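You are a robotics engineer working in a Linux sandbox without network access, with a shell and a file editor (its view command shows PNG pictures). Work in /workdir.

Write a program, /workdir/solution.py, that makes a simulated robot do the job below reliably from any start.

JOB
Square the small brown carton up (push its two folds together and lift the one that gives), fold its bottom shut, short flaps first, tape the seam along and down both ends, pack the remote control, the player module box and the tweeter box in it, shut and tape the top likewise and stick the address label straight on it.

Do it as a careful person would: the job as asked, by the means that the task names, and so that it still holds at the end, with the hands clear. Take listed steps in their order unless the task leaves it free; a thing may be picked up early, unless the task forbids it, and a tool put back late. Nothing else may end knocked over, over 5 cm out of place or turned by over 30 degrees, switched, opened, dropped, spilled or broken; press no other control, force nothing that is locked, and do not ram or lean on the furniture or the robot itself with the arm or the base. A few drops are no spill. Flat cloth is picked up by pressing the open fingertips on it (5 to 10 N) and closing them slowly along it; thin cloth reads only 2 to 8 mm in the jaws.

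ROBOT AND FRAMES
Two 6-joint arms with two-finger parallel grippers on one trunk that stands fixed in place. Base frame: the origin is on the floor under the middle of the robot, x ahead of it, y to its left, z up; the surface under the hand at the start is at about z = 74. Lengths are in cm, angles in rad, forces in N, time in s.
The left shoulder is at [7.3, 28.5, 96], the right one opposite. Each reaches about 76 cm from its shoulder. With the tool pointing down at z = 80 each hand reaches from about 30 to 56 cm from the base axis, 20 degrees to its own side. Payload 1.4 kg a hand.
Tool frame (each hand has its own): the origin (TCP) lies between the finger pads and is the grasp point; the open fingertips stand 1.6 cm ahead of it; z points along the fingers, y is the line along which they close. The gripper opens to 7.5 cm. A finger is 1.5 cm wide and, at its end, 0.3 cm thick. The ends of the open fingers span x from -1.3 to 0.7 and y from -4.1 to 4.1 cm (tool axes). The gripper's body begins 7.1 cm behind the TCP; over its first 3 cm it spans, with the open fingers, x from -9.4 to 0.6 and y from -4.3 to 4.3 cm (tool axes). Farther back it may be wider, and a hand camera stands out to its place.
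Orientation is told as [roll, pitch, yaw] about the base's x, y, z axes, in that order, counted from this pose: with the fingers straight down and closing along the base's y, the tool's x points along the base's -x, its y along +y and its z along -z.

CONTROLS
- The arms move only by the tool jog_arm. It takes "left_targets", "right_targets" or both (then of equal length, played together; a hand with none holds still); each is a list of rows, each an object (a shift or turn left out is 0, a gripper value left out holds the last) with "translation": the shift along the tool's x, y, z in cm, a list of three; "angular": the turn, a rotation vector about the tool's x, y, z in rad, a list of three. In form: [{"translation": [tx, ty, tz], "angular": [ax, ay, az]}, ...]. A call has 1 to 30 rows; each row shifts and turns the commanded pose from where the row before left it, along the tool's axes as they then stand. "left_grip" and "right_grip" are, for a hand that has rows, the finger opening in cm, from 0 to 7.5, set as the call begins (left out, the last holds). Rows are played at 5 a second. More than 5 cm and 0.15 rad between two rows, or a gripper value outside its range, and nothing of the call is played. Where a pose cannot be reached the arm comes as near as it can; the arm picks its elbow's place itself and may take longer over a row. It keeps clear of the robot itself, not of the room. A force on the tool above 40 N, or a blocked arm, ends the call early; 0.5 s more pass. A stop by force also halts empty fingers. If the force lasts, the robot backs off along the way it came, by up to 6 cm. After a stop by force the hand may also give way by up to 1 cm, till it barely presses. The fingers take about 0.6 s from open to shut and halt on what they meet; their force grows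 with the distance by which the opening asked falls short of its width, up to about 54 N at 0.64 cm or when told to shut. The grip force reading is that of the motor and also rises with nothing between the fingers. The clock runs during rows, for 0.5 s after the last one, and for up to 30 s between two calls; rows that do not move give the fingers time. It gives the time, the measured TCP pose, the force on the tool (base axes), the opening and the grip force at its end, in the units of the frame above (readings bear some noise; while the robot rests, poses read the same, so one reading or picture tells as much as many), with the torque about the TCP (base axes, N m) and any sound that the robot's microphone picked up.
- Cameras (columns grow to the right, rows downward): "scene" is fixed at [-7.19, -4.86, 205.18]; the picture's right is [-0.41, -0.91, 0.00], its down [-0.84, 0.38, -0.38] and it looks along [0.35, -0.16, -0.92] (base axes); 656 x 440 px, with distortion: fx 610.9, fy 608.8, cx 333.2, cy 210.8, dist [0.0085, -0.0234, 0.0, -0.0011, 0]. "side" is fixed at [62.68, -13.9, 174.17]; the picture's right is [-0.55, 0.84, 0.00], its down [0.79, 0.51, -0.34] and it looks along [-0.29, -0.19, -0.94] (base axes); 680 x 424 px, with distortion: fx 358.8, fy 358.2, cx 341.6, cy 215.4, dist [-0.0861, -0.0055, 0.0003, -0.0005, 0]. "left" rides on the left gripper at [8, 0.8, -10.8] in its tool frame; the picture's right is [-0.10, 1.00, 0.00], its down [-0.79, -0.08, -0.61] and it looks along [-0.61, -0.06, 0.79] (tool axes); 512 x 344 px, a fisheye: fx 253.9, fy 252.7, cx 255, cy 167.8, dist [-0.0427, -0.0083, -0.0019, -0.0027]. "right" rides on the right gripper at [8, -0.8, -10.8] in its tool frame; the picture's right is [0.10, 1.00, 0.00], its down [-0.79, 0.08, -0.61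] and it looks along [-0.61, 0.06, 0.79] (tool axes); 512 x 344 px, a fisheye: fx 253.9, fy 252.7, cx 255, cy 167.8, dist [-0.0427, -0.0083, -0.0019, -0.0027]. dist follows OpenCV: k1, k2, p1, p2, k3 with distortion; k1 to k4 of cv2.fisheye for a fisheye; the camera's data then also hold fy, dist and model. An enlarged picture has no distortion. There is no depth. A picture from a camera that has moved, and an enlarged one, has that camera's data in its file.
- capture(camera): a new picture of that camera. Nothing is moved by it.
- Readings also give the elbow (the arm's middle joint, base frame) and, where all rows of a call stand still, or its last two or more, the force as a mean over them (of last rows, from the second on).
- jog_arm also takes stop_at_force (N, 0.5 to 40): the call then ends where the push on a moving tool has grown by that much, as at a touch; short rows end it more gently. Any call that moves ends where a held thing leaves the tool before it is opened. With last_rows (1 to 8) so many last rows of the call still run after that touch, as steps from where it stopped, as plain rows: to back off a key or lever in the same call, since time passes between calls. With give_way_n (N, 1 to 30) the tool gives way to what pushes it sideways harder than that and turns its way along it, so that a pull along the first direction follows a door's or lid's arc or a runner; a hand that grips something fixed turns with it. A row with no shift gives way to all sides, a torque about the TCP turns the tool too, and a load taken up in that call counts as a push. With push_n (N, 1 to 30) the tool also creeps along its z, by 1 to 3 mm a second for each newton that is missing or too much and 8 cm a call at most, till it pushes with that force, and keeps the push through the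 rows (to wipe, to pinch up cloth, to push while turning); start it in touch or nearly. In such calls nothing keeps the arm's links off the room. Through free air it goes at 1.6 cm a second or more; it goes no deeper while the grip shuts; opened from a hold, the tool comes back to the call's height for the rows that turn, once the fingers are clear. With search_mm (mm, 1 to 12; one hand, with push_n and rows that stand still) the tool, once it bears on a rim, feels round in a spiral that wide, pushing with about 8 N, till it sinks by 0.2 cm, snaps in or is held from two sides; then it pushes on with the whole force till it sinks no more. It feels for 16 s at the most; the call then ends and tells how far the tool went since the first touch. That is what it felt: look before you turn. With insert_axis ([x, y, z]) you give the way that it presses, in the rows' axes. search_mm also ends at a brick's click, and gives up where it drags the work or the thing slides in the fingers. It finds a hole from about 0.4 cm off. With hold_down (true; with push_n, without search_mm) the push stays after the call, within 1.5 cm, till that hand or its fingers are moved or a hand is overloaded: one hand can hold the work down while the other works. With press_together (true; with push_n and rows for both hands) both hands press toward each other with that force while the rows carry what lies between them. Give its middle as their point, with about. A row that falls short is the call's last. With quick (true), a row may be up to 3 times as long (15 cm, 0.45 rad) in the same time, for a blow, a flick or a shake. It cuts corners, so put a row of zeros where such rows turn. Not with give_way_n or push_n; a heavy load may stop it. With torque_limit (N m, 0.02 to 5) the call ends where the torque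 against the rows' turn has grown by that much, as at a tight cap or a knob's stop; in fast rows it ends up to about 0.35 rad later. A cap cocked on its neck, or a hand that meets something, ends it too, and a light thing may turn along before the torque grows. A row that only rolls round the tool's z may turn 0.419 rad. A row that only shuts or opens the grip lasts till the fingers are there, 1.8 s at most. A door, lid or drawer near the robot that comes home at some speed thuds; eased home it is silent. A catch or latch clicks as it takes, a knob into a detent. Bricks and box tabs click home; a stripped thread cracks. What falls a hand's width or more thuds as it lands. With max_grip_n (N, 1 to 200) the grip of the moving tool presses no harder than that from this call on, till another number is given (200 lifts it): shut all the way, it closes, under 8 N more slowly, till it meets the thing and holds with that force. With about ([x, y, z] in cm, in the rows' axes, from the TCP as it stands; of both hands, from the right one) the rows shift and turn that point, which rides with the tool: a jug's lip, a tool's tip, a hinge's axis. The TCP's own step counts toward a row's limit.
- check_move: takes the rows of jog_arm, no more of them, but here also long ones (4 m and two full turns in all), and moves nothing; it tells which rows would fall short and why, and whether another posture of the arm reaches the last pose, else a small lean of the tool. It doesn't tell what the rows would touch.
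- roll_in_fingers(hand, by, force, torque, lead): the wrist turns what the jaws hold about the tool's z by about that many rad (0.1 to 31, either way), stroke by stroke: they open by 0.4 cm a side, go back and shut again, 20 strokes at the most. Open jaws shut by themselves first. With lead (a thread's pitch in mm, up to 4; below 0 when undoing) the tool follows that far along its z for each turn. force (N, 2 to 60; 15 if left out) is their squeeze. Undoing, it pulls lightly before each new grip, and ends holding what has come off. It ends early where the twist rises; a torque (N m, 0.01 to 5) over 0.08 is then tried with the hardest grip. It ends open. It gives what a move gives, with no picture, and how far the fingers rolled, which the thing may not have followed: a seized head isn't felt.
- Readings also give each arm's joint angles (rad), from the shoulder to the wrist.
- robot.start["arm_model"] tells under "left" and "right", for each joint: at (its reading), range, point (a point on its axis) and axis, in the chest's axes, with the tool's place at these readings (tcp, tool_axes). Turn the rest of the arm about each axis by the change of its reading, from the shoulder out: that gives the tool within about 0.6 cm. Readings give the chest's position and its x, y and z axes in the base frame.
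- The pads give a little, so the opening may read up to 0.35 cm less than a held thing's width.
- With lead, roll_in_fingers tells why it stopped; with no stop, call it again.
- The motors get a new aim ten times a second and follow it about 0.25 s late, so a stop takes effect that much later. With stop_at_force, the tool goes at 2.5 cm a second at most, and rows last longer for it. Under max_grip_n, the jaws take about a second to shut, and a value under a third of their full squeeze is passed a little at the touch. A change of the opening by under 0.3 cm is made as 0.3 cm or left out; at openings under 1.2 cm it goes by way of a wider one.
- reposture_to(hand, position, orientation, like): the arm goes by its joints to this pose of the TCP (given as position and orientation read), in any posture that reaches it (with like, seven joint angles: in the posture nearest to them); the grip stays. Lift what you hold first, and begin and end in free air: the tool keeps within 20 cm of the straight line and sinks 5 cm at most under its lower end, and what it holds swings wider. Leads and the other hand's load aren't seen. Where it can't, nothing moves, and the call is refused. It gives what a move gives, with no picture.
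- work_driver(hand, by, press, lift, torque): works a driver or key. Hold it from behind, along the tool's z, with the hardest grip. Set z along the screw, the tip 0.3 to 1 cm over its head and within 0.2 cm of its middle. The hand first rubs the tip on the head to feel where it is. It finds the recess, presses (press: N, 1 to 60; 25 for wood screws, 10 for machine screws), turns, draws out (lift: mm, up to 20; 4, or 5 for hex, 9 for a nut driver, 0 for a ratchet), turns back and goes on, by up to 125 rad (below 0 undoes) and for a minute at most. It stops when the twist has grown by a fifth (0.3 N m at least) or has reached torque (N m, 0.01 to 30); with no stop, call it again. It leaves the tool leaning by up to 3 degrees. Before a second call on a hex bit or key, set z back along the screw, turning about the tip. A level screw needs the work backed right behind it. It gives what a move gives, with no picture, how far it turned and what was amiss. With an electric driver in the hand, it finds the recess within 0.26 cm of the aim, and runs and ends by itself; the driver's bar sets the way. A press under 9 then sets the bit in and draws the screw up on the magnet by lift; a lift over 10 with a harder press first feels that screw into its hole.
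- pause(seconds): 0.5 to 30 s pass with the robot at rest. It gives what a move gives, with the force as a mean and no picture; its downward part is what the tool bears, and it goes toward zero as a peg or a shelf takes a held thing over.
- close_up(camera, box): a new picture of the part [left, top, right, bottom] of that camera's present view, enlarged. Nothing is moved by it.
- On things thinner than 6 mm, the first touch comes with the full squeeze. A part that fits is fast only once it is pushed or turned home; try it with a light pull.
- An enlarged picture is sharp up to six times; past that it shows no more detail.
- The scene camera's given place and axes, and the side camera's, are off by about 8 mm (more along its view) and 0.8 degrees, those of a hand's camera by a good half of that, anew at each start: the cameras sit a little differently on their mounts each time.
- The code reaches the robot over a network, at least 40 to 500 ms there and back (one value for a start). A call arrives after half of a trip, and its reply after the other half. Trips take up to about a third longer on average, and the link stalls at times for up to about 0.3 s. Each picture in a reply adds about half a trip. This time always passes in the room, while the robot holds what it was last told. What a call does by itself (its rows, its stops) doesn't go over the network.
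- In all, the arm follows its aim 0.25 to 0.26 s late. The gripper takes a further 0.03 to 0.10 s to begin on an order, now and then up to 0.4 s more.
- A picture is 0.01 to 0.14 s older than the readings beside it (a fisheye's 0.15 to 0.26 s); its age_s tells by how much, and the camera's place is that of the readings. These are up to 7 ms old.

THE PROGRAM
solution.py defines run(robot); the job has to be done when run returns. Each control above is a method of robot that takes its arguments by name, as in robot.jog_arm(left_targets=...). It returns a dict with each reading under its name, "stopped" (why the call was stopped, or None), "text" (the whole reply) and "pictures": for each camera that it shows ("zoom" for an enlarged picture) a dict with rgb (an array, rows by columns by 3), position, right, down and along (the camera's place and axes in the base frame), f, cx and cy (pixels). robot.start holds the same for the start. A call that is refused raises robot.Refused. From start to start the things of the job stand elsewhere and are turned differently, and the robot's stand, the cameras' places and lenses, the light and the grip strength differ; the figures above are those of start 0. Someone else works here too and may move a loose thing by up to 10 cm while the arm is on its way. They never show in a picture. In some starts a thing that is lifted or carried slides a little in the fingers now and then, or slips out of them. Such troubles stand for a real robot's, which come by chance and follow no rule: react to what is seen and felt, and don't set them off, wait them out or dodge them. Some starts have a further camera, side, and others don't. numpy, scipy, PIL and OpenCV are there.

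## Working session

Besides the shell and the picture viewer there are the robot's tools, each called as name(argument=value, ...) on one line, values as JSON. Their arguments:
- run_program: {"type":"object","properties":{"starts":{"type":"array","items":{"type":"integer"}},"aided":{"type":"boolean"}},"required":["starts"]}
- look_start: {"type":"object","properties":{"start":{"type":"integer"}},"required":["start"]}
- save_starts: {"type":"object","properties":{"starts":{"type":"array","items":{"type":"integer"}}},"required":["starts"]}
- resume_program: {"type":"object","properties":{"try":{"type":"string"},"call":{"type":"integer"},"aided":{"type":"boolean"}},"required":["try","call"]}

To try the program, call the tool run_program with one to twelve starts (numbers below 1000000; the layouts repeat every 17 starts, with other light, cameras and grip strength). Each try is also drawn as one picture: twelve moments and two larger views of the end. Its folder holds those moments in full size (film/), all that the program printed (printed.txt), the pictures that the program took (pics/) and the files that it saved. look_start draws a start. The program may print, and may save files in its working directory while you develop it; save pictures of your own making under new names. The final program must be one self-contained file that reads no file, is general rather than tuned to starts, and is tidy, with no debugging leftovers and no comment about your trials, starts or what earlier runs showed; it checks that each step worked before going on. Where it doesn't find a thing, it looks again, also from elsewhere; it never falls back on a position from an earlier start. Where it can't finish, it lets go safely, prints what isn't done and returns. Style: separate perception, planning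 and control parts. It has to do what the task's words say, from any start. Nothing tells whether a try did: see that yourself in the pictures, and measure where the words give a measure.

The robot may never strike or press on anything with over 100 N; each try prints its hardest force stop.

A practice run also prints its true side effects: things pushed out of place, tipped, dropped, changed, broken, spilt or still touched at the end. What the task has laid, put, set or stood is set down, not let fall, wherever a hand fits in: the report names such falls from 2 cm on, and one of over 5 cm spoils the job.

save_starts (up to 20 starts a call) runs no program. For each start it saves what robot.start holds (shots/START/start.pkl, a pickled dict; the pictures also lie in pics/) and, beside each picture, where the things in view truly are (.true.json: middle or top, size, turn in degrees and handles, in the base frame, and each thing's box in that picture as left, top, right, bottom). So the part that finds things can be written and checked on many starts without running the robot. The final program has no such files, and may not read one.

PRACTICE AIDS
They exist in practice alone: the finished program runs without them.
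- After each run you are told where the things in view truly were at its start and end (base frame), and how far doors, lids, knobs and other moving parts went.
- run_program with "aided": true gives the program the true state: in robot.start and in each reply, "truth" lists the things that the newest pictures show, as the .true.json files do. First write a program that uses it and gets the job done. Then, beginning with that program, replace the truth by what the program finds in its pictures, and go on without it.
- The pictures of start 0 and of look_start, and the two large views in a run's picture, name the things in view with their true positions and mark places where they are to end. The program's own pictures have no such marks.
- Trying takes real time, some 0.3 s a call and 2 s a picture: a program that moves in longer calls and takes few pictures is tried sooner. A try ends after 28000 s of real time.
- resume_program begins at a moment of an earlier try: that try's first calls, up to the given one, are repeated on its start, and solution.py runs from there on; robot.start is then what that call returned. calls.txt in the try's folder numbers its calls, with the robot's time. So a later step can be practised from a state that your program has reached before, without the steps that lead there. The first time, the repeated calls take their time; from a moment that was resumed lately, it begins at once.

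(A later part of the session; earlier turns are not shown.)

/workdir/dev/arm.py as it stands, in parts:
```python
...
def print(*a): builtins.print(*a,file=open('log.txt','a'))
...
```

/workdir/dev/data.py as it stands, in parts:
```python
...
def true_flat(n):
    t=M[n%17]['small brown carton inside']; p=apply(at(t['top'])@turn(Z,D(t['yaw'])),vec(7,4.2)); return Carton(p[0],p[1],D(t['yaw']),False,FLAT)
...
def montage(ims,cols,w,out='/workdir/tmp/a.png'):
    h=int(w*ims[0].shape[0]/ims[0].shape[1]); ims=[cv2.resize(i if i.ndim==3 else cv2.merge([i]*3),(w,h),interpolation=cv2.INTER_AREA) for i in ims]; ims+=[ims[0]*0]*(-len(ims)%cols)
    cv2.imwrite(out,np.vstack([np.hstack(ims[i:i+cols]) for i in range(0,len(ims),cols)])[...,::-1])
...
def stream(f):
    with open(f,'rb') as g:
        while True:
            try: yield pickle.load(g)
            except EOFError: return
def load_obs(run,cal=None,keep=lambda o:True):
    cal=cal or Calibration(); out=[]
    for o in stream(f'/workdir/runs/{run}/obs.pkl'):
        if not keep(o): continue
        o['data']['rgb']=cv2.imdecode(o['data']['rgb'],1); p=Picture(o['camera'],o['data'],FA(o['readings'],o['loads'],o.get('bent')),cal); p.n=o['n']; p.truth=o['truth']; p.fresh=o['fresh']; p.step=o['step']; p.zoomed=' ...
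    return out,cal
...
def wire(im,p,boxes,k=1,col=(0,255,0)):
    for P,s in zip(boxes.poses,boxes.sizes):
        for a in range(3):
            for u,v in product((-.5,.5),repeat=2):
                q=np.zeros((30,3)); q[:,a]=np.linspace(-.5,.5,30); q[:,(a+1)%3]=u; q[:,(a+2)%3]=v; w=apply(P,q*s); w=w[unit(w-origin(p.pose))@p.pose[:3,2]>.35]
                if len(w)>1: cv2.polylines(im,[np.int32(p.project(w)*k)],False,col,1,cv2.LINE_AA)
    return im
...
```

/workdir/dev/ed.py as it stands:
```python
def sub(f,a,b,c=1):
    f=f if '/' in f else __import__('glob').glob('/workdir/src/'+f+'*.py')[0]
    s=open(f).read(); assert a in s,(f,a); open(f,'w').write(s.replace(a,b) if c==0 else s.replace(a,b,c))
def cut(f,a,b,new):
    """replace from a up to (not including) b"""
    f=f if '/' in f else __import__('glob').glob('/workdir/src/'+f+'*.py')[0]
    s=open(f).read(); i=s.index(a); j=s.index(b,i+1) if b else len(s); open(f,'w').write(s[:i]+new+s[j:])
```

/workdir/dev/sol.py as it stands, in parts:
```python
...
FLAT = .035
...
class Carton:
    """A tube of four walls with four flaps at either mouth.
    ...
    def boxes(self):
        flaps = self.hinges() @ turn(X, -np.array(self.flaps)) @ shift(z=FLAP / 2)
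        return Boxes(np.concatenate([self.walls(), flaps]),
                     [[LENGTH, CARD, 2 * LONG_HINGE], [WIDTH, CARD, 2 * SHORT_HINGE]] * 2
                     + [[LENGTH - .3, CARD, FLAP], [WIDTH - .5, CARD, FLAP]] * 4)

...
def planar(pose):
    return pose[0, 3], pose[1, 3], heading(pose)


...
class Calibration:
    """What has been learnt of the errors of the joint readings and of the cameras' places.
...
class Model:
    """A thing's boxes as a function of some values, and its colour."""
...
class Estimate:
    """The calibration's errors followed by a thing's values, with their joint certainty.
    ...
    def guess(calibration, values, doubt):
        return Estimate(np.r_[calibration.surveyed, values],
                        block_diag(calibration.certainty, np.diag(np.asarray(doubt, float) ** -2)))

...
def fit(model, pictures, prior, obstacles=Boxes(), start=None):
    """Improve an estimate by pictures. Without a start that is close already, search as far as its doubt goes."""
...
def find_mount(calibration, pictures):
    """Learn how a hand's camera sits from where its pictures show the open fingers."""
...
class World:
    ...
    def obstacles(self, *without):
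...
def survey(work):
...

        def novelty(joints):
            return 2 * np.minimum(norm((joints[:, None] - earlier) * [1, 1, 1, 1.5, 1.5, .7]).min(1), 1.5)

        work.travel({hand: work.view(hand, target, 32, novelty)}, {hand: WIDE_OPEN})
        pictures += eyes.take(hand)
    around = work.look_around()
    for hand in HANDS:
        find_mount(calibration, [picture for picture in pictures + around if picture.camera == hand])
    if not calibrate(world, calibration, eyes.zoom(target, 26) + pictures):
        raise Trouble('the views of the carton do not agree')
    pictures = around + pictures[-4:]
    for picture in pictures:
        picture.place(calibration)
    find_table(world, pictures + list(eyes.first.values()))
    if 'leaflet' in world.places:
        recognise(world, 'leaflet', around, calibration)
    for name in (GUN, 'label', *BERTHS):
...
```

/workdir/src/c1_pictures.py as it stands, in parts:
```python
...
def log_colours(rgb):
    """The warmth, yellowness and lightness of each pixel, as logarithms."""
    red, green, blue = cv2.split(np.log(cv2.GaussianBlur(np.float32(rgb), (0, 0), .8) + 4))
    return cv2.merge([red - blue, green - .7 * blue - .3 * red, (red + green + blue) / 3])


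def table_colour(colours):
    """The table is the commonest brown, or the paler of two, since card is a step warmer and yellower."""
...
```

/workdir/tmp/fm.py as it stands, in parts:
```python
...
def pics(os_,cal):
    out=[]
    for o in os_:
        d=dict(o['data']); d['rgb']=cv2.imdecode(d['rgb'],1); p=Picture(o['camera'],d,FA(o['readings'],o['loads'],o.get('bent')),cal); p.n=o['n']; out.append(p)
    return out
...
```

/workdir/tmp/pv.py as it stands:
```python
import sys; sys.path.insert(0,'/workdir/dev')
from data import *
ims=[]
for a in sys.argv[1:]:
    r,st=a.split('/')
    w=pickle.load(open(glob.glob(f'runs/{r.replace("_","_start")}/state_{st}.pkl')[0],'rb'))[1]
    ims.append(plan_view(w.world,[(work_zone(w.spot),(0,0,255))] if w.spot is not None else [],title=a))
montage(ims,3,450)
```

```bash
cd /workdir && sed -n 1,35p src/c1_pictures.py | tail -30; sed -n '100,135p;193,211p' src/c5_things.py; sed -n '24,47p;107,200p' src/c3_fit.py; cat tmp/fm.py | head -20; cat tmp/mk_surveys.py
```

```text
class Calibration:
    """What has been learnt of the errors of the joint readings and of the cameras' places.

    An arm's own errors are followed by the shift and turn of its camera; a fixed camera has only those.
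    Every sighting of a thing starts from the surveyed errors, and tunes them to the arms' present postures.
    """
    ARM_DOUBT = [.007, .006, .007, .07, .04, .045, .4, .3, .3, .25, .004, .004, .32, .32, .32, .006, .006, .006]
    CAMERA_DOUBT = [.8, .8, 1.1, .012, .012, .012]
    DOUBT = np.array(2 * ARM_DOUBT + 2 * CAMERA_DOUBT)
    PART = {LEFT: slice(0, 18), RIGHT: slice(18, 36), 'scene': slice(36, 42), 'side': slice(42, 48)}
    LENS = vec(8, 0, -10.8)

    def __init__(self, errors=None):
        self.errors = self.surveyed = np.zeros(len(self.DOUBT)) if errors is None else errors
        self.certainty = np.diag(self.DOUBT ** -2)
        self.table_colours = {}

    def arm(self, hand):
        return Arm(hand, self.errors[self.PART[hand]])

    def camera_pose(self, picture):
        errors = self.errors[self.PART[picture.camera]]
        if picture.camera not in HANDS:
            return at(origin(picture.given)) @ twist(errors) @ attitude(picture.given)
        tool = self.arm(picture.camera).pose(picture.joints[picture.camera])
        return tool @ at(self.LENS) @ twist(errors[-6:]) @ at(-self.LENS) @ picture.given


def read_pose(readings, hand):


def find_carton(world, states, pictures, calibration, within=0.):
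    """The best fit to the pictures among these states of the carton, at their places or within a distance of its last one."""
    def best(fits):
        return max(fits, key=lambda found: found[1].support)

    def from_afar(carton):
        return fit_carton(world, fit_carton(world, carton, pictures, calibration, 3)[0], pictures, calibration)

    if not within:
        near = best(fit_carton(world, state, pictures, calibration) for state in states)
        return near if near[1].support > .48 else best([near, *map(from_afar, states)])
    trials = list(states)
    for state in states:
        flat = state.shear < .2
        yaws = state.yaw + (span(-1.2, 1.2, .05) if flat else span(-.7, .7, .1))
        guess = search(world, 'carton', [carton_pattern(state)], yaws, pictures, within)[1]
        if guess is not None:
            trials += [replace(state.placed(guess), yaw=yaw) for yaw in [heading(guess), *([] if flat else state.yaw + span(-.35, .35, .35))]]
    return best(map(from_afar, trials))


def fit_carton(world, carton, pictures, calibration, doubt=1.3):
    """The carton as the pictures show it, near what is expected, and the estimate of its place, shear and flaps."""
    def varied(x, y, yaw, shear, *flaps):
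        return replace(carton, x=x, y=y, yaw=yaw, shear=shear, flaps=flaps)

    flat = carton.shear < .1
    doubts = [doubt, doubt, doubt / 14, .005 if flat else .02 if max(carton.flaps) > 1.4 else .1]
    doubts += [.003 if flat else .015 + .12 * abs(np.sin(2 * angle)) for angle in carton.flaps]
    prior = Estimate.guess(calibration, [*planar(carton.foot), carton.shear, *carton.flaps], doubts)
    estimate = fit(Model(lambda *values: varied(*values).boxes(), 'card', 0 if flat else .3), pictures, prior, world.obstacles('carton'))
    return varied(*estimate.values), estimate


def calibrate(world, calibration, pictures):
    """Learn the errors of arms and cameras from many views of the flat carton. Tells whether enough of them agree."""
    model = Model(lambda x, y, yaw: Carton(x, y, yaw, shear=FLAT).boxes(), 'card')
    obstacles, agreeing = world.obstacles('carton'), []
    prior = estimate = Estimate.guess(calibration, planar(world.carton.foot), [2, 2, .1])
    for picture in pictures:
        better = fit(model, [picture], estimate, obstacles)
        if better.support > .4:
            estimate = better
            agreeing.append(picture)
    if any(sum(picture.camera == hand for picture in agreeing) < .7 * sum(picture.camera == hand for picture in pictures) for hand in HANDS):
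        return False
    estimate = fit(model, agreeing, prior, obstacles, estimate.mean)
    calibration.errors = calibration.surveyed = estimate.errors
    calibration.certainty = leading(estimate.certainty, ERRORS)
    world.carton = Carton(*estimate.values, shear=FLAT)
    return True


class Estimate:
    """The calibration's errors followed by a thing's values, with their joint certainty.

    The support is the share of the outline in view that was found in the pictures.
    """
    mean: np.ndarray
    certainty: np.ndarray
    support: float = 0.
    edges: int = 0

    @staticmethod
    def guess(calibration, values, doubt):
        return Estimate(np.r_[calibration.surveyed, values],
                        block_diag(calibration.certainty, np.diag(np.asarray(doubt, float) ** -2)))

    @property
    def values(self):
        return self.mean[ERRORS:]

    @property
    def errors(self):
        return self.mean[:ERRORS]


def align(slopes, offsets, strengths, centre, certainty, blur):
    """The change of the unknowns that best lays the points on their edges, its certainty, and each point's support."""
    def nearest(changes, width, some=slice(None)):
        misses = offsets[some] - (changes @ slopes[some].T)[..., None]
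        supports = strengths[some] * np.exp(-np.float32(misses / width) ** 2 / 2)
        best = supports.argmax(-1)[..., None]
        return np.take_along_axis(misses, best, -1)[..., 0], np.take_along_axis(supports, best, -1)[..., 0]

    def merit(changes, width, skip=1):
        strain = ((changes - centre) @ certainty * (changes - centre)).sum(1)
        return nearest(changes, width, slice(None, None, skip))[1].sum(1) * skip - .5 * strain

    changes = np.zeros((1, len(centre)))
    if blur > 3:
        spread = np.linalg.cholesky(np.linalg.inv(certainty))
        _, effects, ways = np.linalg.svd(slopes @ spread, full_matrices=False)
        ways = ways[effects > effects[0] / 7] @ spread.T
        trials = centre + 1.2 * np.random.default_rng(0).normal(size=(1500, len(ways))) @ ways
        changes = np.vstack([changes, trials[np.argsort(-merit(trials, blur, len(slopes) // 200 + 1))[:10]]])
    for width in np.geomspace(blur, 1.5, 7):
        misses, supports = nearest(changes, width)
        weighted = np.swapaxes(slopes * supports[..., None], 1, 2) / EDGE_NOISE ** 2
        gained = certainty + weighted @ slopes
        pull = weighted @ misses[..., None] + ((centre - changes) @ certainty)[..., None]
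        changes = changes + np.linalg.solve(gained, pull)[..., 0]
    best = np.argmax(merit(changes, 2.))
    return changes[best], gained[best], nearest(changes[best], 2.)[1]


def fit(model, pictures, prior, obstacles=Boxes(), start=None):
    """Improve an estimate by pictures. Without a start that is close already, search as far as its doubt goes."""
    known = len(prior.mean)
    shakes = np.concatenate([HAND_SHAKE if picture.camera in HANDS else FIXED_SHAKE for picture in pictures])
    centre, certainty = np.r_[prior.mean, 0 * shakes], block_diag(prior.certainty, np.diag(shakes ** -2))
    unknowns = np.r_[prior.mean if start is None else start, 0 * shakes]
    for sweep in range(3):
        values, nudge = unknowns[ERRORS:known], 1e-4
        boxes = model.boxes(*values)
        nudged = np.array([model.boxes(*other).poses for other in values + nudge * np.eye(len(values))])
        found, blur = [], 2.5
        for number, picture in enumerate(pictures):
            shake = known + 6 * number + np.arange(6)
            picture.place(Calibration(unknowns[:ERRORS]), unknowns[shake])
            outline = Outline(picture, model, boxes, obstacles)
            if len(outline.pixels) < 5:
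                continue
            columns = np.r_[Calibration.PART[picture.camera], shake]
            cameras = np.array([Calibration(other[:ERRORS]).camera_pose(picture) @ twist(other[shake])
                                for other in unknowns + nudge * np.eye(len(unknowns))[columns]])
            slopes = np.zeros((len(outline.pixels), len(unknowns)))
            slopes[:, columns] = outline.offsets(cameras, boxes.poses).T / nudge
            slopes[:, ERRORS:known] = outline.offsets(picture.pose, nudged).T / nudge
            reach = 7
            if sweep == 0 and start is None:
                doubt = np.sqrt((slopes @ np.linalg.inv(certainty) * slopes).sum(1).mean())
                reach, blur = int(np.clip(3.5 * doubt, 7, 70)), max(blur, min(doubt / 3, 6))
            found.append((slopes, *outline.edges(reach), outline.outer))
        if not found:
            return replace(prior, support=0., edges=0)
        slopes, offsets, strengths, outer = map(np.concatenate, zip(*found))
        change, gained, supports = align(slopes, offsets, strengths, centre - unknowns, certainty, blur)
        unknowns = unknowns + change
    return Estimate(unknowns[:known], leading(gained, known), supports[outer].sum() / (outer.sum() + 3), outer.sum())


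def dark_shape(pictures, outline):
    """By how many pixels a dark shape, the same in all pictures, lies off its expected outline, which runs clockwise."""
    shifts = np.stack(grid(span(-28, 28, .5), span(-28, 28, .5)), -1)
    points = shifts[:, None] + np.concatenate(np.linspace(outline[:-1], outline[1:], 10, axis=1))
    outward, contrast = np.repeat(unit(np.diff(outline, axis=0))[:, ::-1] * [1, -1], 10, 0), 0
    for picture in pictures:
        red = np.sqrt(cv2.GaussianBlur(np.float32(picture.rgb[..., 0]), (0, 0), 1))
        outside, inside = (cv2.remap(red, np.float32(points + side * outward), None, cv2.INTER_LINEAR) for side in (1, -1))
        contrast += np.maximum(outside - inside, 0).sum(1)
    return shifts[np.argmax(contrast)]


def find_mount(calibration, pictures):
    """Learn how a hand's camera sits from where its pictures show the open fingers."""
    picture, hand = pictures[0], pictures[0].camera
    fingers = np.array([FINGER_OUTLINE[::-1] * [1, -1, 1], FINGER_OUTLINE])

    def expected(errors):
        trial = Calibration(errors)
        tool = trial.arm(hand).pose(picture.joints[hand])
        return picture.project(apply(picture.pose @ inverse(trial.camera_pose(picture)) @ tool, fingers))

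    outlines = expected(calibration.errors)
    shifts = np.ravel([dark_shape(pictures, outline) for outline in outlines])
    slopes = np.array([(expected(errors) - outlines)[:, 2].ravel() for errors in calibration.errors + 1e-4 * np.eye(ERRORS)]) / 1e-4
    calibration.certainty = calibration.certainty + slopes @ slopes.T
    calibration.errors = calibration.surveyed = calibration.errors + np.linalg.solve(calibration.certainty, slopes @ shifts)
import sys; sys.path.insert(0,'dev')
from data import *
np.set_printoptions(precision=1)
def pics(os_,cal):
    out=[]
    for o in os_:
        d=dict(o['data']); d['rgb']=cv2.imdecode(d['rgb'],1); p=Picture(o['camera'],d,FA(o['readings'],o['loads'],o.get('bent')),cal); p.n=o['n']; out.append(p)
    return out
def tip(red,column,row):
    window = red[row - 25:row + 45, column - 30:column + 30]
    parts = ndimage.label(window < (np.percentile(window[-10:], 20) + np.median(window[:30])) / 2)[0]
    rows, columns = np.nonzero(parts == np.argmax(np.bincount(parts[-1], minlength=2)[1:]) + 1)
    if len(rows) < 100 or rows[0] == 0: return [np.nan]*2
    return [column - 30 + columns[rows < rows[0] + 2].mean(), row - 25.5 + rows[0]]
if __name__=='__main__':
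  ims=[]
  for n,(run,os_) in sorted(pickle.load(open('tmp/surveys.pkl','rb')).items()):
    cal=Calibration(); ps=pics(os_,cal); out=[]
    for h in HANDS:
        P=[p for p in ps if p.camera==h and p.n>0][:6]; p=P[0]
import sys; sys.path.insert(0,'dev')
from data import *
seen={}
for f in sorted(glob.glob('runs/*/state_room.pkl'))[::-1]:
    run=f.split('/')[1]; n=int(run.split('start')[1])
    if n in seen or not os.path.exists(f'runs/{run}/obs.pkl'): continue
    os_=[]
    for o in stream(f'runs/{run}/obs.pkl'):
        if o['step'] not in('','survey'): break
        os_.append(o)
    if len(os_)>14: seen[n]=(run,os_)
pickle.dump(seen,open('tmp/surveys.pkl','wb')); print({n:(r[:3],len(o)) for n,(r,o) in sorted(seen.items())})
```

```bash
cd /workdir && python3 - <<'E'
import sys; sys.path.insert(0,'/workdir/dev')
from data import *
print([(o['n'],o['camera']) for o in load_obs('074_start57')][:24])
E
cat dev/obs.py | head -20
```

```text
"""obs.py run cols width calls... : montage of recorded pictures by call number"""
import sys; sys.path.insert(0,'/workdir/dev')
from data import *
run,cols,w=sys.argv[1],int(sys.argv[2]),int(sys.argv[3]); ns=[]
for a in sys.argv[4:]:
    ns+=list(range(int(a.split('-')[0]),int(a.split('-')[-1])+1))
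ims=[]
for o in stream(f'/workdir/runs/{run}/obs.pkl'):
    if o['n'] in ns:
        im=cv2.imdecode(o['data']['rgb'],1); h=int(w*.75); s=min(w/im.shape[1],h/im.shape[0]); im=cv2.resize(im,None,fx=s,fy=s,interpolation=cv2.INTER_AREA)[:h,:w]
        c=np.zeros((h,w,3),np.uint8); c[:im.shape[0],:im.shape[1]]=im; cv2.putText(c,str(o['n']),(3,14),0,.5,(255,255,0),1); ims.append(c)
montage(ims,cols,w)Traceback (most recent call last):
  File "<stdin>", line 3, in <module>
TypeError: list indices must be integers or slices, not str
```

```bash
cd /workdir && cat > tmp/c57.py <<'E'
import sys; sys.path.insert(0,'/workdir/tmp')
from fm import *
os_=[o for o in stream('runs/074_start57/obs.pkl') if o['n']<30]
cal=Calibration(); ps=pics(os_,cal); w=pickle.load(open('runs/074_start57/state_fail.pkl','rb'))[1].world; T=true_flat(57)
print([(p.n,p.camera[:2]) for p in ps]); print(w.carton.x,w.carton.y,w.carton.yaw,T.x,T.y,T.yaw)
hp=[p for p in ps if p.camera in HANDS and p.n>0]
for h in HANDS: find_mount(cal,[p for p in hp if p.camera==h])
print((cal.errors/Calibration.DOUBT)[[*range(12,18),*range(30,36)]])
P=[p for p in ps if p.camera not in HANDS][-2:]+hp[:10]
model = Model(lambda x, y, yaw: Carton(x, y, yaw, shear=FLAT).boxes(), 'card'); o=w.obstacles('carton')
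e=Estimate.guess(cal, planar(w.carton.foot), [2, 2, .1]); ims=[]
for p in P:
    b=fit(model,[p],e,o); print(p.n,p.camera,round(b.support,2),b.edges,b.values)
    if b.support>.4: e=b
    im=p.rgb.copy(); wire(im,p,model.boxes(*b.values)); ims.append(cv2.resize(im,(512,344)))
montage(ims,4,360)
E
grep -n "def wire" -A3 dev/data.py; python3 tmp/c57.py
```

```text
55:def wire(im,p,boxes,k=1,col=(0,255,0)):
56-    for P,s in zip(boxes.poses,boxes.sizes):
57-        for a in range(3):
58-            for u,v in product((-.5,.5),repeat=2):
[(0, 'sc'), (0, 'ri'), (0, 'le'), (0, 'si'), (1, 'sc'), (2, 'si'), (4, 'le'), (6, 'ri'), (8, 'le'), (10, 'ri'), (12, 'le'), (14, 'ri'), (16, 'le'), (18, 'ri'), (20, 'le'), (22, 'ri'), (24, 'le'), (25, 'ri'), (26, 'sc'), (27, 'si'), (28, 'sc'), (29, 'si')]
40.08957859150188 -37.01471382536226 -2.51925784511489 39.90557909900376 -37.61236814242209 -2.5132741228718345
[ 1.3  0.5 -2.2 -0.1  0.  -0.  -1.4  0.6  1.4 -0.2 -0.1  0. ]
28 scene 0.7 100 [ 39.3 -37.3  -2.5]
29 side 0.74 94 [ 40.1 -37.2  -2.5]
4 left 0.0 79 [ 40.1 -37.2  -2.5]
6 right 0.7 74 [ 40.2 -37.2  -2.5]
8 left 0.0 82 [ 40.2 -37.2  -2.5]
10 right 0.73 62 [ 40.  -37.5  -2.5]
12 left 0.0 77 [ 40.  -37.5  -2.5]
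14 right 0.53 76 [ 40.  -37.7  -2.5]
16 left 0.03 64 [ 40.  -37.7  -2.5]
18 right 0.66 50 [ 40.  -37.6  -2.5]
20 left 0.01 67 [ 40.  -37.6  -2.5]
22 right 0.72 77 [ 40.  -37.6  -2.5]
```

View /workdir/tmp/a.png

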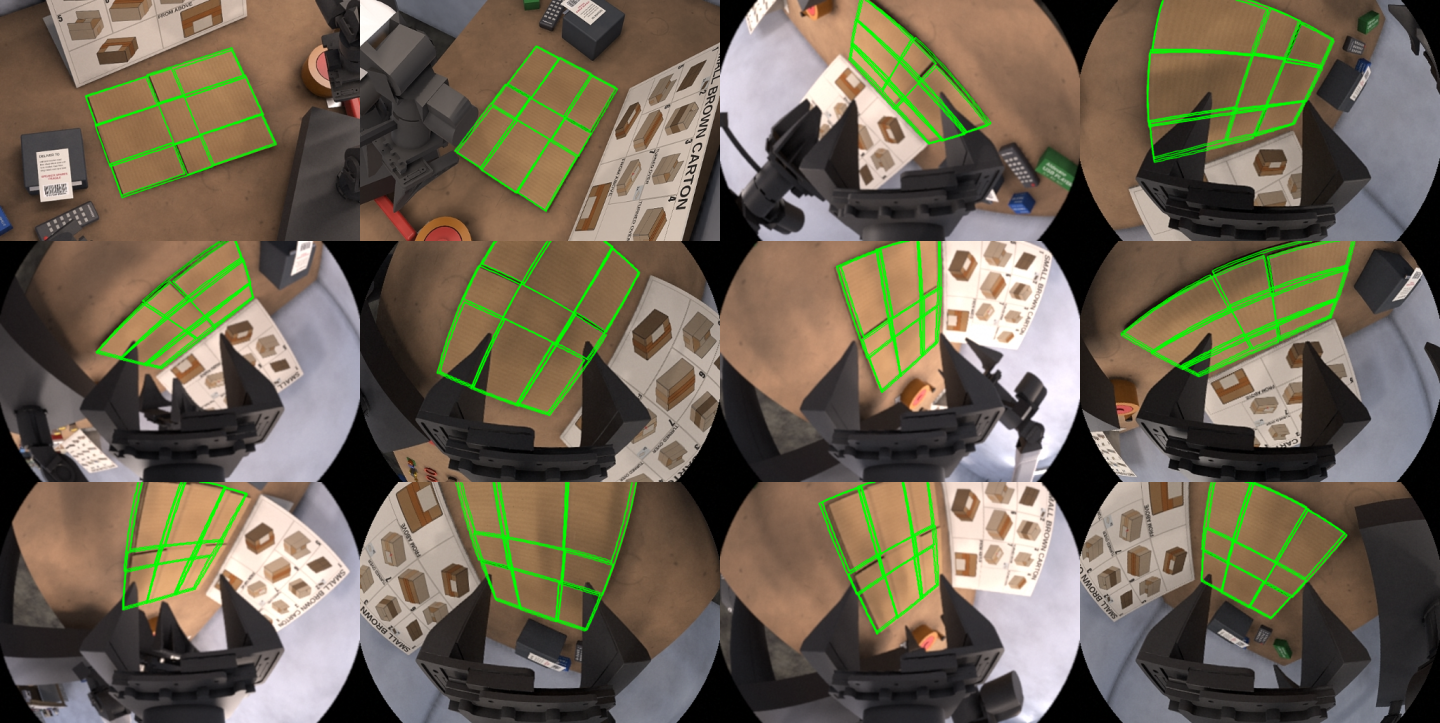

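```bash
cd /workdir && sed -n 45,150p src/c1_pictures.py; sed -n 10,38p src/c4_eyes.py; cat >> tmp/c57.py <<'E'
np.set_printoptions(precision=2); print(cal.table_colours)
for p in ps: print(p.n,p.camera,table_colour(log_colours(p.rgb)))
E
python3 tmp/c57.py | tail -23 | grep -v "right\b.*\]$\|side\b.*\]$"
```

```text
def log_colours(rgb):
    """The warmth, yellowness and lightness of each pixel, as logarithms."""
    red, green, blue = cv2.split(np.log(cv2.GaussianBlur(np.float32(rgb), (0, 0), .8) + 4))
    return cv2.merge([red - blue, green - .7 * blue - .3 * red, (red + green + blue) / 3])


def table_colour(colours):
    """The table is the commonest brown, or the paler of two, since card is a step warmer and yellower."""
    counts = np.histogram2d(*colours[::3, :2].T, (span(.2, .8, .01), span(0, .25, .01)))[0]
    counts = ndimage.gaussian_filter(counts, (2.5, 1))
    warmth, yellowness = peak(counts[:-10, :-6] + .9 * counts[10:, 6:])
    alike = np.all(np.abs(colours[:, :2] - [.205 + warmth / 100, .005 + yellowness / 100]) < [.06, .025], 1)
    return np.median(colours[alike], 0) if alike.any() else np.float32([.43, .09, 4.6])


def peak(values):
    return np.unravel_index(np.argmax(values), values.shape)


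# The least and the greatest warmth, yellowness and lightness, counted from the table's.
COLOURS = {'table': ((-.14, -.045, -1), (.1, .03, .7)),
           'card': ((-.03, .03, -1.3), (.26, .13, .8)),
           'brown': ((-.14, -.045, -1.3), (.26, .13, .8)),
           'tape': ((.24, .04, -1.3), (1.5, .5, 1)),
           'white': ((-.52, -.15, .3), (-.22, -.02, 2)),
           'dark': ((-.7, -.2, -2), (-.28, -.04, .1)),
           'grey': ((-.58, -.18, -1.6), (-.25, -.04, .45)),
           'green': ((-.9, .08, -1.5), (-.15, .9, .8)),
           'blue': ((-2.5, -.7, -1.5), (-.85, -.15, .5)),
           'red': ((.03, -.7, -1.2), (1.8, -.14, .8))}
# How much colder card looks the deeper it is in the shade.
SHADE = np.float32([.08, .035, 0])


def likeness(colours, kind):
    """From 0 to 1: how well colours fit a kind."""
    low, high = np.float32(COLOURS[kind])
    if kind == 'card':
        colours = colours - SHADE * np.minimum(colours[..., 2:], 0)
    return np.clip((np.minimum(colours - low, high - colours) / np.float32([.08, .03, .2])).min(-1) + .5, 0, 1)


class Picture:
    """A picture with its camera, and with the state that the arms were in."""

    def __init__(self, camera, data, arms, calibration):
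        self.camera = camera
        self.rgb = data['rgb']
        self.focal = np.array([data['f'], data.get('fy', data['f'])])
        self.centre = np.array([data['cx'], data['cy']])
        self.fisheye = data.get('model') == 'fisheye'
        self.distortion = np.array(data.get('dist', np.zeros(5)))
        self.joints = {hand: arms.bent(hand) for hand in HANDS}
        self.openings = {hand: arms.opening(hand) for hand in HANDS}
        self.loads = {hand: arms.load_balls(hand) for hand in HANDS}
        self.given = at(data['position'])
        self.given[:3, :3] = Rotation.from_matrix(np.transpose([data['right'], data['down'], data['along']])).as_matrix()
        if camera in HANDS:
            self.given = inverse(read_pose(arms.readings, camera)) @ self.given
        self.valid = self._lit_area()
        self.place(calibration)
        self.colours = log_colours(self.rgb)
        if camera not in calibration.table_colours:
            calibration.table_colours[camera] = table_colour(self.colours[self.valid > 0])
        self.colours -= calibration.table_colours[camera]

    def place(self, calibration, shake=np.zeros(6)):
        self.pose = calibration.camera_pose(self) @ twist(shake)
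        balls = np.concatenate([calibration.arm(hand).balls(self.joints[hand], self.openings[hand], self.loads.get(hand))[:, :4]
                                + [0, 0, 0, .3 if hand == self.camera else .9] for hand in HANDS])
        self.balls = balls[norm(balls[:, :3] - origin(self.pose)) > balls[:, 3] + 2]

    def _lit_area(self):
        """The pixels that are not in the black rim of a fisheye."""
        valid = np.zeros(self.rgb.shape[:2], np.uint8)
        lit = cv2.blur(self.rgb.max(2), (5, 5)) > (16 if self.fisheye else -1)
        if lit.any():
            cv2.fillConvexPoly(valid, cv2.convexHull(cv2.findNonZero(lit.astype(np.uint8))), 1)
        return cv2.erode(valid, np.ones((11, 11)), borderValue=0)

    def project(self, points):
        x, y, z = np.moveaxis((points - origin(self.pose)) @ self.pose[:3, :3], -1, 0)
        k = self.distortion
        if self.fisheye:
            radius = np.sqrt(x * x + y * y) + 1e-9
            angle = np.arctan2(radius, z)
            square = np.minimum(angle * angle, 2)
            scale = angle * (1 + square * (k[0] + square * (k[1] + square * (k[2] + square * k[3])))) / radius
            plane = x * scale, y * scale
        else:
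            x, y = x / np.maximum(z, 1e-3), y / np.maximum(z, 1e-3)
            square = np.minimum(x * x + y * y, 2.5)
            scale = 1 + square * (k[0] + square * (k[1] + square * k[4])) + np.clip(2 * (k[2] * y + k[3] * x), -.1, .1)
            plane = x * scale + k[3] * square, y * scale + k[2] * square
        return np.stack(plane, -1) * self.focal + self.centre

    def shows(self, points, obstacles=Boxes()):
        """Which points are in the picture and not hidden by the robot or the obstacles."""
        shown = pick(self.valid, self.project(points)) > 0
        eye, points = origin(self.pose), points[shown]
        centres, radii = np.float32(self.balls[:, :3] - eye), np.float32(self.balls[:, 3])
        along = np.float32(unit(points - eye)) @ centres.T
        behind_arm = (along > np.sqrt(norm(centres) ** 2 - radii ** 2)) & (along < np.float32(norm(points - eye))[:, None])
        shown[shown] = ~behind_arm.any(1) & ~(obstacles + TRUNK).hide(eye, points)
        return shown

class Eyes:
    def __init__(self, robot, arms, calibration):
        self.robot, self.arms, self.calibration = robot, arms, calibration
        self.first = {camera: self._picture(camera, data) for camera, data in robot.start['pictures'].items()}
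        self.fixed = [camera for camera in self.first if camera not in HANDS]

    def take(self, *cameras):
        time.sleep(.25)
        return [self._picture(camera, self.robot.capture(camera=camera)['pictures'][camera]) for camera in cameras]

    def zoom(self, point, radius):
        """Enlarged pictures of what the fixed cameras see around a point."""
        pictures = []
        for camera in self.fixed:
            whole = self.first[camera]
            half = radius * whole.focal / norm(point - origin(whole.pose))
            box = np.clip(whole.project(point) + [-half, half], 0, whole.valid.shape[::-1]).astype(int)
            if np.min(box[1] - box[0]) >= 20:
                pictures.append(self._picture(camera, self.robot.close_up(camera=camera, box=box.ravel().tolist())['pictures']['zoom']))
        return pictures

    def watch(self, point, radius):
        """Pictures of a point from the hands' cameras that face it, and from the fixed ones."""
        facing = [hand for hand in HANDS if unit(apply(inverse(self.arms.pose(hand)), point) - Calibration.LENS) @ GAZE > .55]
        return self.take(*facing) + self.zoom(point, radius)

    def _picture(self, camera, data):
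        return Picture(camera, data, self.arms, self.calibration)

[(0, 'sc'), (0, 'ri'), (0, 'le'), (0, 'si'), (1, 'sc'), (2, 'si'), (4, 'le'), (6, 'ri'), (8, 'le'), (10, 'ri'), (12, 'le'), (14, 'ri'), (16, 'le'), (18, 'ri'), (20, 'le'), (22, 'ri'), (24, 'le'), (25, 'ri'), (26, 'sc'), (27, 'si'), (28, 'sc'), (29, 'si')]
40.08957859150188 -37.01471382536226 -2.51925784511489 39.90557909900376 -37.61236814242209 -2.5132741228718345
[ 1.3  0.5 -2.2 -0.1  0.  -0.  -1.4  0.6  1.4 -0.2 -0.1  0. ]
28 scene 0.7 100 [ 39.3 -37.3  -2.5]
4 left 0.0 79 [ 40.1 -37.2  -2.5]
8 left 0.0 82 [ 40.2 -37.2  -2.5]
12 left 0.0 77 [ 40.  -37.5  -2.5]
16 left 0.03 64 [ 40.  -37.7  -2.5]
20 left 0.01 67 [ 40.  -37.6  -2.5]
{'scene': array([0.51, 0.09, 4.5 ], dtype=float32), 'right': array([0.51, 0.1 , 4.52], dtype=float32), 'left': array([0.19, 0.03, 3.68], dtype=float32), 'side': array([0.52, 0.1 , 4.51], dtype=float32)}Traceback (most recent call last):
    N, D = sample.shape
           ^^^^^^^^^^^^
AttributeError: 'list' object has no attribute 'shape'

During handling of the above exception, another exception occurred:

Traceback (most recent call last):
  File "/workdir/tmp/c57.py", line 18, in <module>
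    for p in ps: print(p.n,p.camera,table_colour(log_colours(p.rgb)))
                                    ~~~~~~~~~~~~^^^^^^^^^^^^^^^^^^^^
  File "/workdir/dev/sol.py", line 533, in table_colour
    counts = np.histogram2d(*colours[::3, :2].T, (span(.2, .8, .01), span(0, .25, .01)))[0]
             ~~~~~~~~~~~~~~^^^^^^^^^^^^^^^^^^^^^^^^^^^^^^^^^^^^^^^^^^^^^^^^^^^^^^^^^^^^^
ValueError: too many values to unpack (expected 2)
```

```bash
cd /workdir && python3 tmp/mk_surveys.py | wc -c; cat > tmp/tc.py <<'E'
import sys; sys.path.insert(0,'/workdir/tmp')
from fm import *
S=pickle.load(open('/workdir/tmp/surveys.pkl','rb'))
S[57]=('074_start57',[o for o in stream('runs/074_start57/obs.pkl') if o['n']<30])
np.set_printoptions(precision=3)
D=[];N=[]
for n,(run,os_) in sorted(S.items()):
    cal=Calibration(); ps=pics(os_,cal)
    for h in HANDS:
        own=[p for p in ps if p.camera==h][:7]
        pooled=table_colour(np.concatenate([log_colours(p.rgb)[p.valid>0] for p in own]))
        D.append(np.r_[cal.table_colours[h]-pooled,pooled-cal.table_colours['scene']]); N.append((n,h[0]))
D=np.array(D); print(len(S),np.percentile(D,[0,5,50,95,100],0))
for k,d in zip(N,D):
    if abs(d[0])>.04 or abs(d[1])>.012 or abs(d[2])>.3: print(k,d)
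E
python3 tmp/tc.py
```

```text
671
41 [[-0.301 -0.052 -1.117 -0.113 -0.026 -0.535]
 [-0.01  -0.004 -0.128 -0.089 -0.022 -0.413]
 [ 0.003  0.    -0.006 -0.002  0.001 -0.075]
 [ 0.013  0.003  0.091  0.114  0.016  0.166]
 [ 0.021  0.006  0.139  0.144  0.037  0.292]]
(57, 'l') [-0.301 -0.052 -1.117 -0.025 -0.015  0.292]
```

```bash
cd /workdir && python3 - <<'E'
import sys; sys.path.insert(0,'dev')
from ed import *
sub('c1',"""        self.colours = log_colours(self.rgb)
        if camera not in calibration.table_colours:
            calibration.table_colours[camera] = table_colour(self.colours[self.valid > 0])
        self.colours -= calibration.table_colours[camera]
""","""        if camera not in calibration.table_colours:
            find_table_colour(calibration, [self])
        self.colours = log_colours(self.rgb) - calibration.table_colours[camera]
""")
sub('c1',"""def peak(values):""",'''def find_table_colour(calibration, pictures):
    """Learn from one camera's pictures how it shows the table. All its colours are counted from that."""
    colours = [log_colours(picture.rgb) for picture in pictures]
    table = table_colour(np.concatenate([own[picture.valid > 0] for own, picture in zip(colours, pictures)]))
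    calibration.table_colours[pictures[0].camera] = table
    for own, picture in zip(colours, pictures):
        picture.colours = own - table


def peak(values):''')
sub('g1',"""        find_mount(calibration, [picture for picture in pictures + around if picture.camera == hand])
""","""        own = [picture for picture in pictures + around if picture.camera == hand]
        find_table_colour(calibration, [*own, eyes.first[hand]])
        find_mount(calibration, own)
""")
E
cat src/g3_carton.py; python3 tmp/pv.py 074_15/up2 074_15/fail 074_66/about2 074_66/fail
```

```text
# =============================================================================
# The job: squaring the carton up and turning it
# =============================================================================

FLAP_GRIP, CREASE_GRIP = 20, 30


def drag(work, stages):
    """Friction holds the hands back, so they go on by as much as they fall short."""
    work.play(stages, press=.25, drag=.4)
    for hand in stages['drag']:
        displace(stages, hand, at(work.arms.miss(hand) * [-.8, -.8, 0]))
    work.arms.move({hand: aims[-1:] for hand, aims in stages['drag'].items()}, .4)
    work.play(stages, leave=.6)


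def make_room(work):
    """Choose where to work, move aside the goods that lie there, and slide the flat carton into reach."""
    world = work.world
    work.spot, work.bed = work_spot(work.calibration, world)
    goal = squaring_spot(work.calibration, world, work.spot)
    zone, moved = squaring_zone(world.carton, goal) + work_zone(work.spot), []
    room = work.room(squeezing(world.carton.placed(goal)), 'carton', *GOODS)
    for attempt in range(10):
        crowding = in_the_way(world, zone, moved)
        apart, turned = distance(world.carton.foot, goal)
        if crowding:
            moved.append(min(crowding, key=lambda name: norm(origin(world.places[name]) - SHOULDER[LEFT])))
            set_aside(work, moved[-1], zone)
            continue
        if apart < 2.5 and turned < .12 and (attempt > 6 or work.room(squeezing(world.carton), 'carton', *GOODS) > min(room - .6, .3)):
            return
        halfway = at(origin(blend(world.carton.foot, goal, .6))) @ attitude(world.carton.foot)
        stages = work.approach('carton', lambda carton: dragging(carton, goal), lambda carton: dragging(carton, halfway, [RIGHT]))
        work.review()
        if not in_the_way(world, zone, moved):
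            drag(work, stages)
            world.carton = world.carton.placed(goal if LEFT in stages['drag'] else halfway)
            work.look('carton')
    raise Trouble('the flat carton does not come to its place')


def square_up(work):
    world = work.world

    def sheared(shear):
        return replace(world.carton, shear=shear).placed(lower_wall(world.carton) @ shift(WIDTH / 2 * np.cos(shear)))

    for attempt in range(10):
        if abs(world.carton.shear - QUARTER) < .06:
            return
        if world.carton.shear < .3:
            if work.room(squeezing(world.carton), 'carton', *GOODS) < -1:
                make_room(work)
            stages = work.approach('carton', partial(squeezing, higher=(0, .12, -.12)[attempt % 3]))
            work.foresee(sheared(.5), sheared(FLAT))
            work.play(stages, lower=.25, pinch=.15, squeeze=.5)
            if attempt:
                work.play(stages, strain=.5)
            work.play(stages, lift=.25, leave=.4)
        else:
            stages = work.approach('carton', bending)
            work.foresee(sheared(1.5), sheared(1), world.carton)
            work.play(stages, lower=.5, push=.35, clear=.8, bend=.35)
            time.sleep(3)
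            work.play(stages, leave=.35)
        work.judge()
    raise Trouble('the carton does not stay square')


def pinch_flaps(work, force, *hands):
    if not .15 < work.arms.shut(force, *hands) < 1:
        raise Trouble('the jaws miss a flap')


def raise_up(work):
    """Turn the lying carton by a quarter onto the work spot."""
    bring(work, raising_spot(work.calibration, work.world, work.spot))
    stages = work.approach('carton', *(partial(raising, goal=work.spot, hand=hand) for hand in HANDS))
    hand, = stages['reach']
    work.foresee(work.world.carton.rolled().placed(work.spot), work.world.carton)
    work.play(stages, reach=.5)
    pinch_flaps(work, FLAP_GRIP, hand)
    work.play(stages, swing=.6)
    work.arms.grip({hand: 1.6})
    work.play(stages, settle=.3)
    work.arms.grip({hand: 4.5})
    work.play(stages, leave=.6)
    work.judge()


def lay_down(work):
    """Turn the upright carton by a quarter."""
    stages = work.approach('carton', partial(tipping, goal=work.bed))
    work.foresee(work.world.carton.rolled().placed(work.bed), work.world.carton)
    work.play(stages, pinch=.3, swing=.5, lower=.3, leave=.4)
    work.judge()


def stand_up(work):
    """Turn the carton by quarters, its near side going up, until it stands with an open mouth on top."""
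    world = work.world
    for _ in range(6):
        if not world.carton.upright:
            raise_up(work)
        elif world.carton.flaps[NEAR] > NEARLY_SHUT:
            lay_down(work)
        else:
            return
    raise Trouble('the carton does not stand up')


def true_up(work):
    """Make the upright tube square again, since handling lets it spring back."""
    world = work.world
    for _ in range(3):
        if work.room(truing(world.carton, work.spot), 'carton') < 0:
            centre(work)
        stages = work.approach('carton', partial(truing, goal=work.spot))
        work.foresee(replace(world.carton, shear=QUARTER).placed(work.spot), world.carton)
        work.play(stages, lower=.6)
        pinch_flaps(work, FLAP_GRIP, *HANDS)
        work.play(stages, twist=.3)
        work.arms.grip(dict.fromkeys(HANDS, 3))
        work.play(stages, leave=.7)
        work.judge()
        if abs(world.carton.shear - QUARTER) < .07:
            return
    raise Trouble('the carton does not stand square')


def spread(work, flaps):
    """Straighten two opposite flaps, if one leans into the mouth."""
    world = work.world
    for _ in range(3):
        if max(world.carton.flaps[flap] for flap in flaps) > .15:
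            stages = work.approach('carton', partial(spreading, flaps=flaps), partial(spreading, flaps=flaps[::-1]))
            work.foresee(world.carton.folded(dict.fromkeys(flaps, 0)), world.carton)
            work.play(stages, lower=.4)
            work.arms.push(stages['bend'], 2.5)
            work.play(stages, leave=.5)
            world.carton = read_flaps(world, work.judge())


def slide(work, goal, *plans, enough=1.):
    stages, carton = work.approach('carton', *plans, enough=enough), work.world.carton
    work.foresee(*map(carton.placed, blend(carton.foot, goal, [1, .67, .33, 0])))
    work.play(stages, pinch=.4, slide=.45, leave=.6)
    work.judge()


def bring(work, goal):
    """Slide the carton to a place, in as many strokes as it takes."""
    for _ in range(4):
        carton = work.world.carton
        apart, turned = distance(carton.foot, goal)
        if apart < 2.5 and turned < .12:
            return
        way, room = swerving(carton, goal, work.world.obstacles('carton', *GOODS))
        slide(work, goal, *(partial(sliding, goal=way[end], quarters=quarters, via=way[1:end:2]) for end in (11, 7, 5, 3)
                            for quarters in ((0, 1, -1) if carton.upright and turned > .5 else (0,))), enough=min(room - 1, 1))


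def centre(work):
    bring(work, work.spot)


def turn_about(work):
    """Turn the shut carton end for end, in strokes."""
    world = work.world
    for _ in range(7):
        turned = wrap(world.carton.yaw - heading(work.spot) - QUARTER) + QUARTER
        strokes = [stroke for stroke in HALF_TURN if stroke[0] > turned + .3]
        if not strokes:
            world.carton = replace(world.carton, yaw=wrap(world.carton.yaw + np.pi))
            return
        goal = work.spot @ turn(Z, strokes[0][0])
        slide(work, goal, partial(sliding, goal=goal, quarters=strokes[0][1]))
    raise Trouble('the carton does not turn')
```

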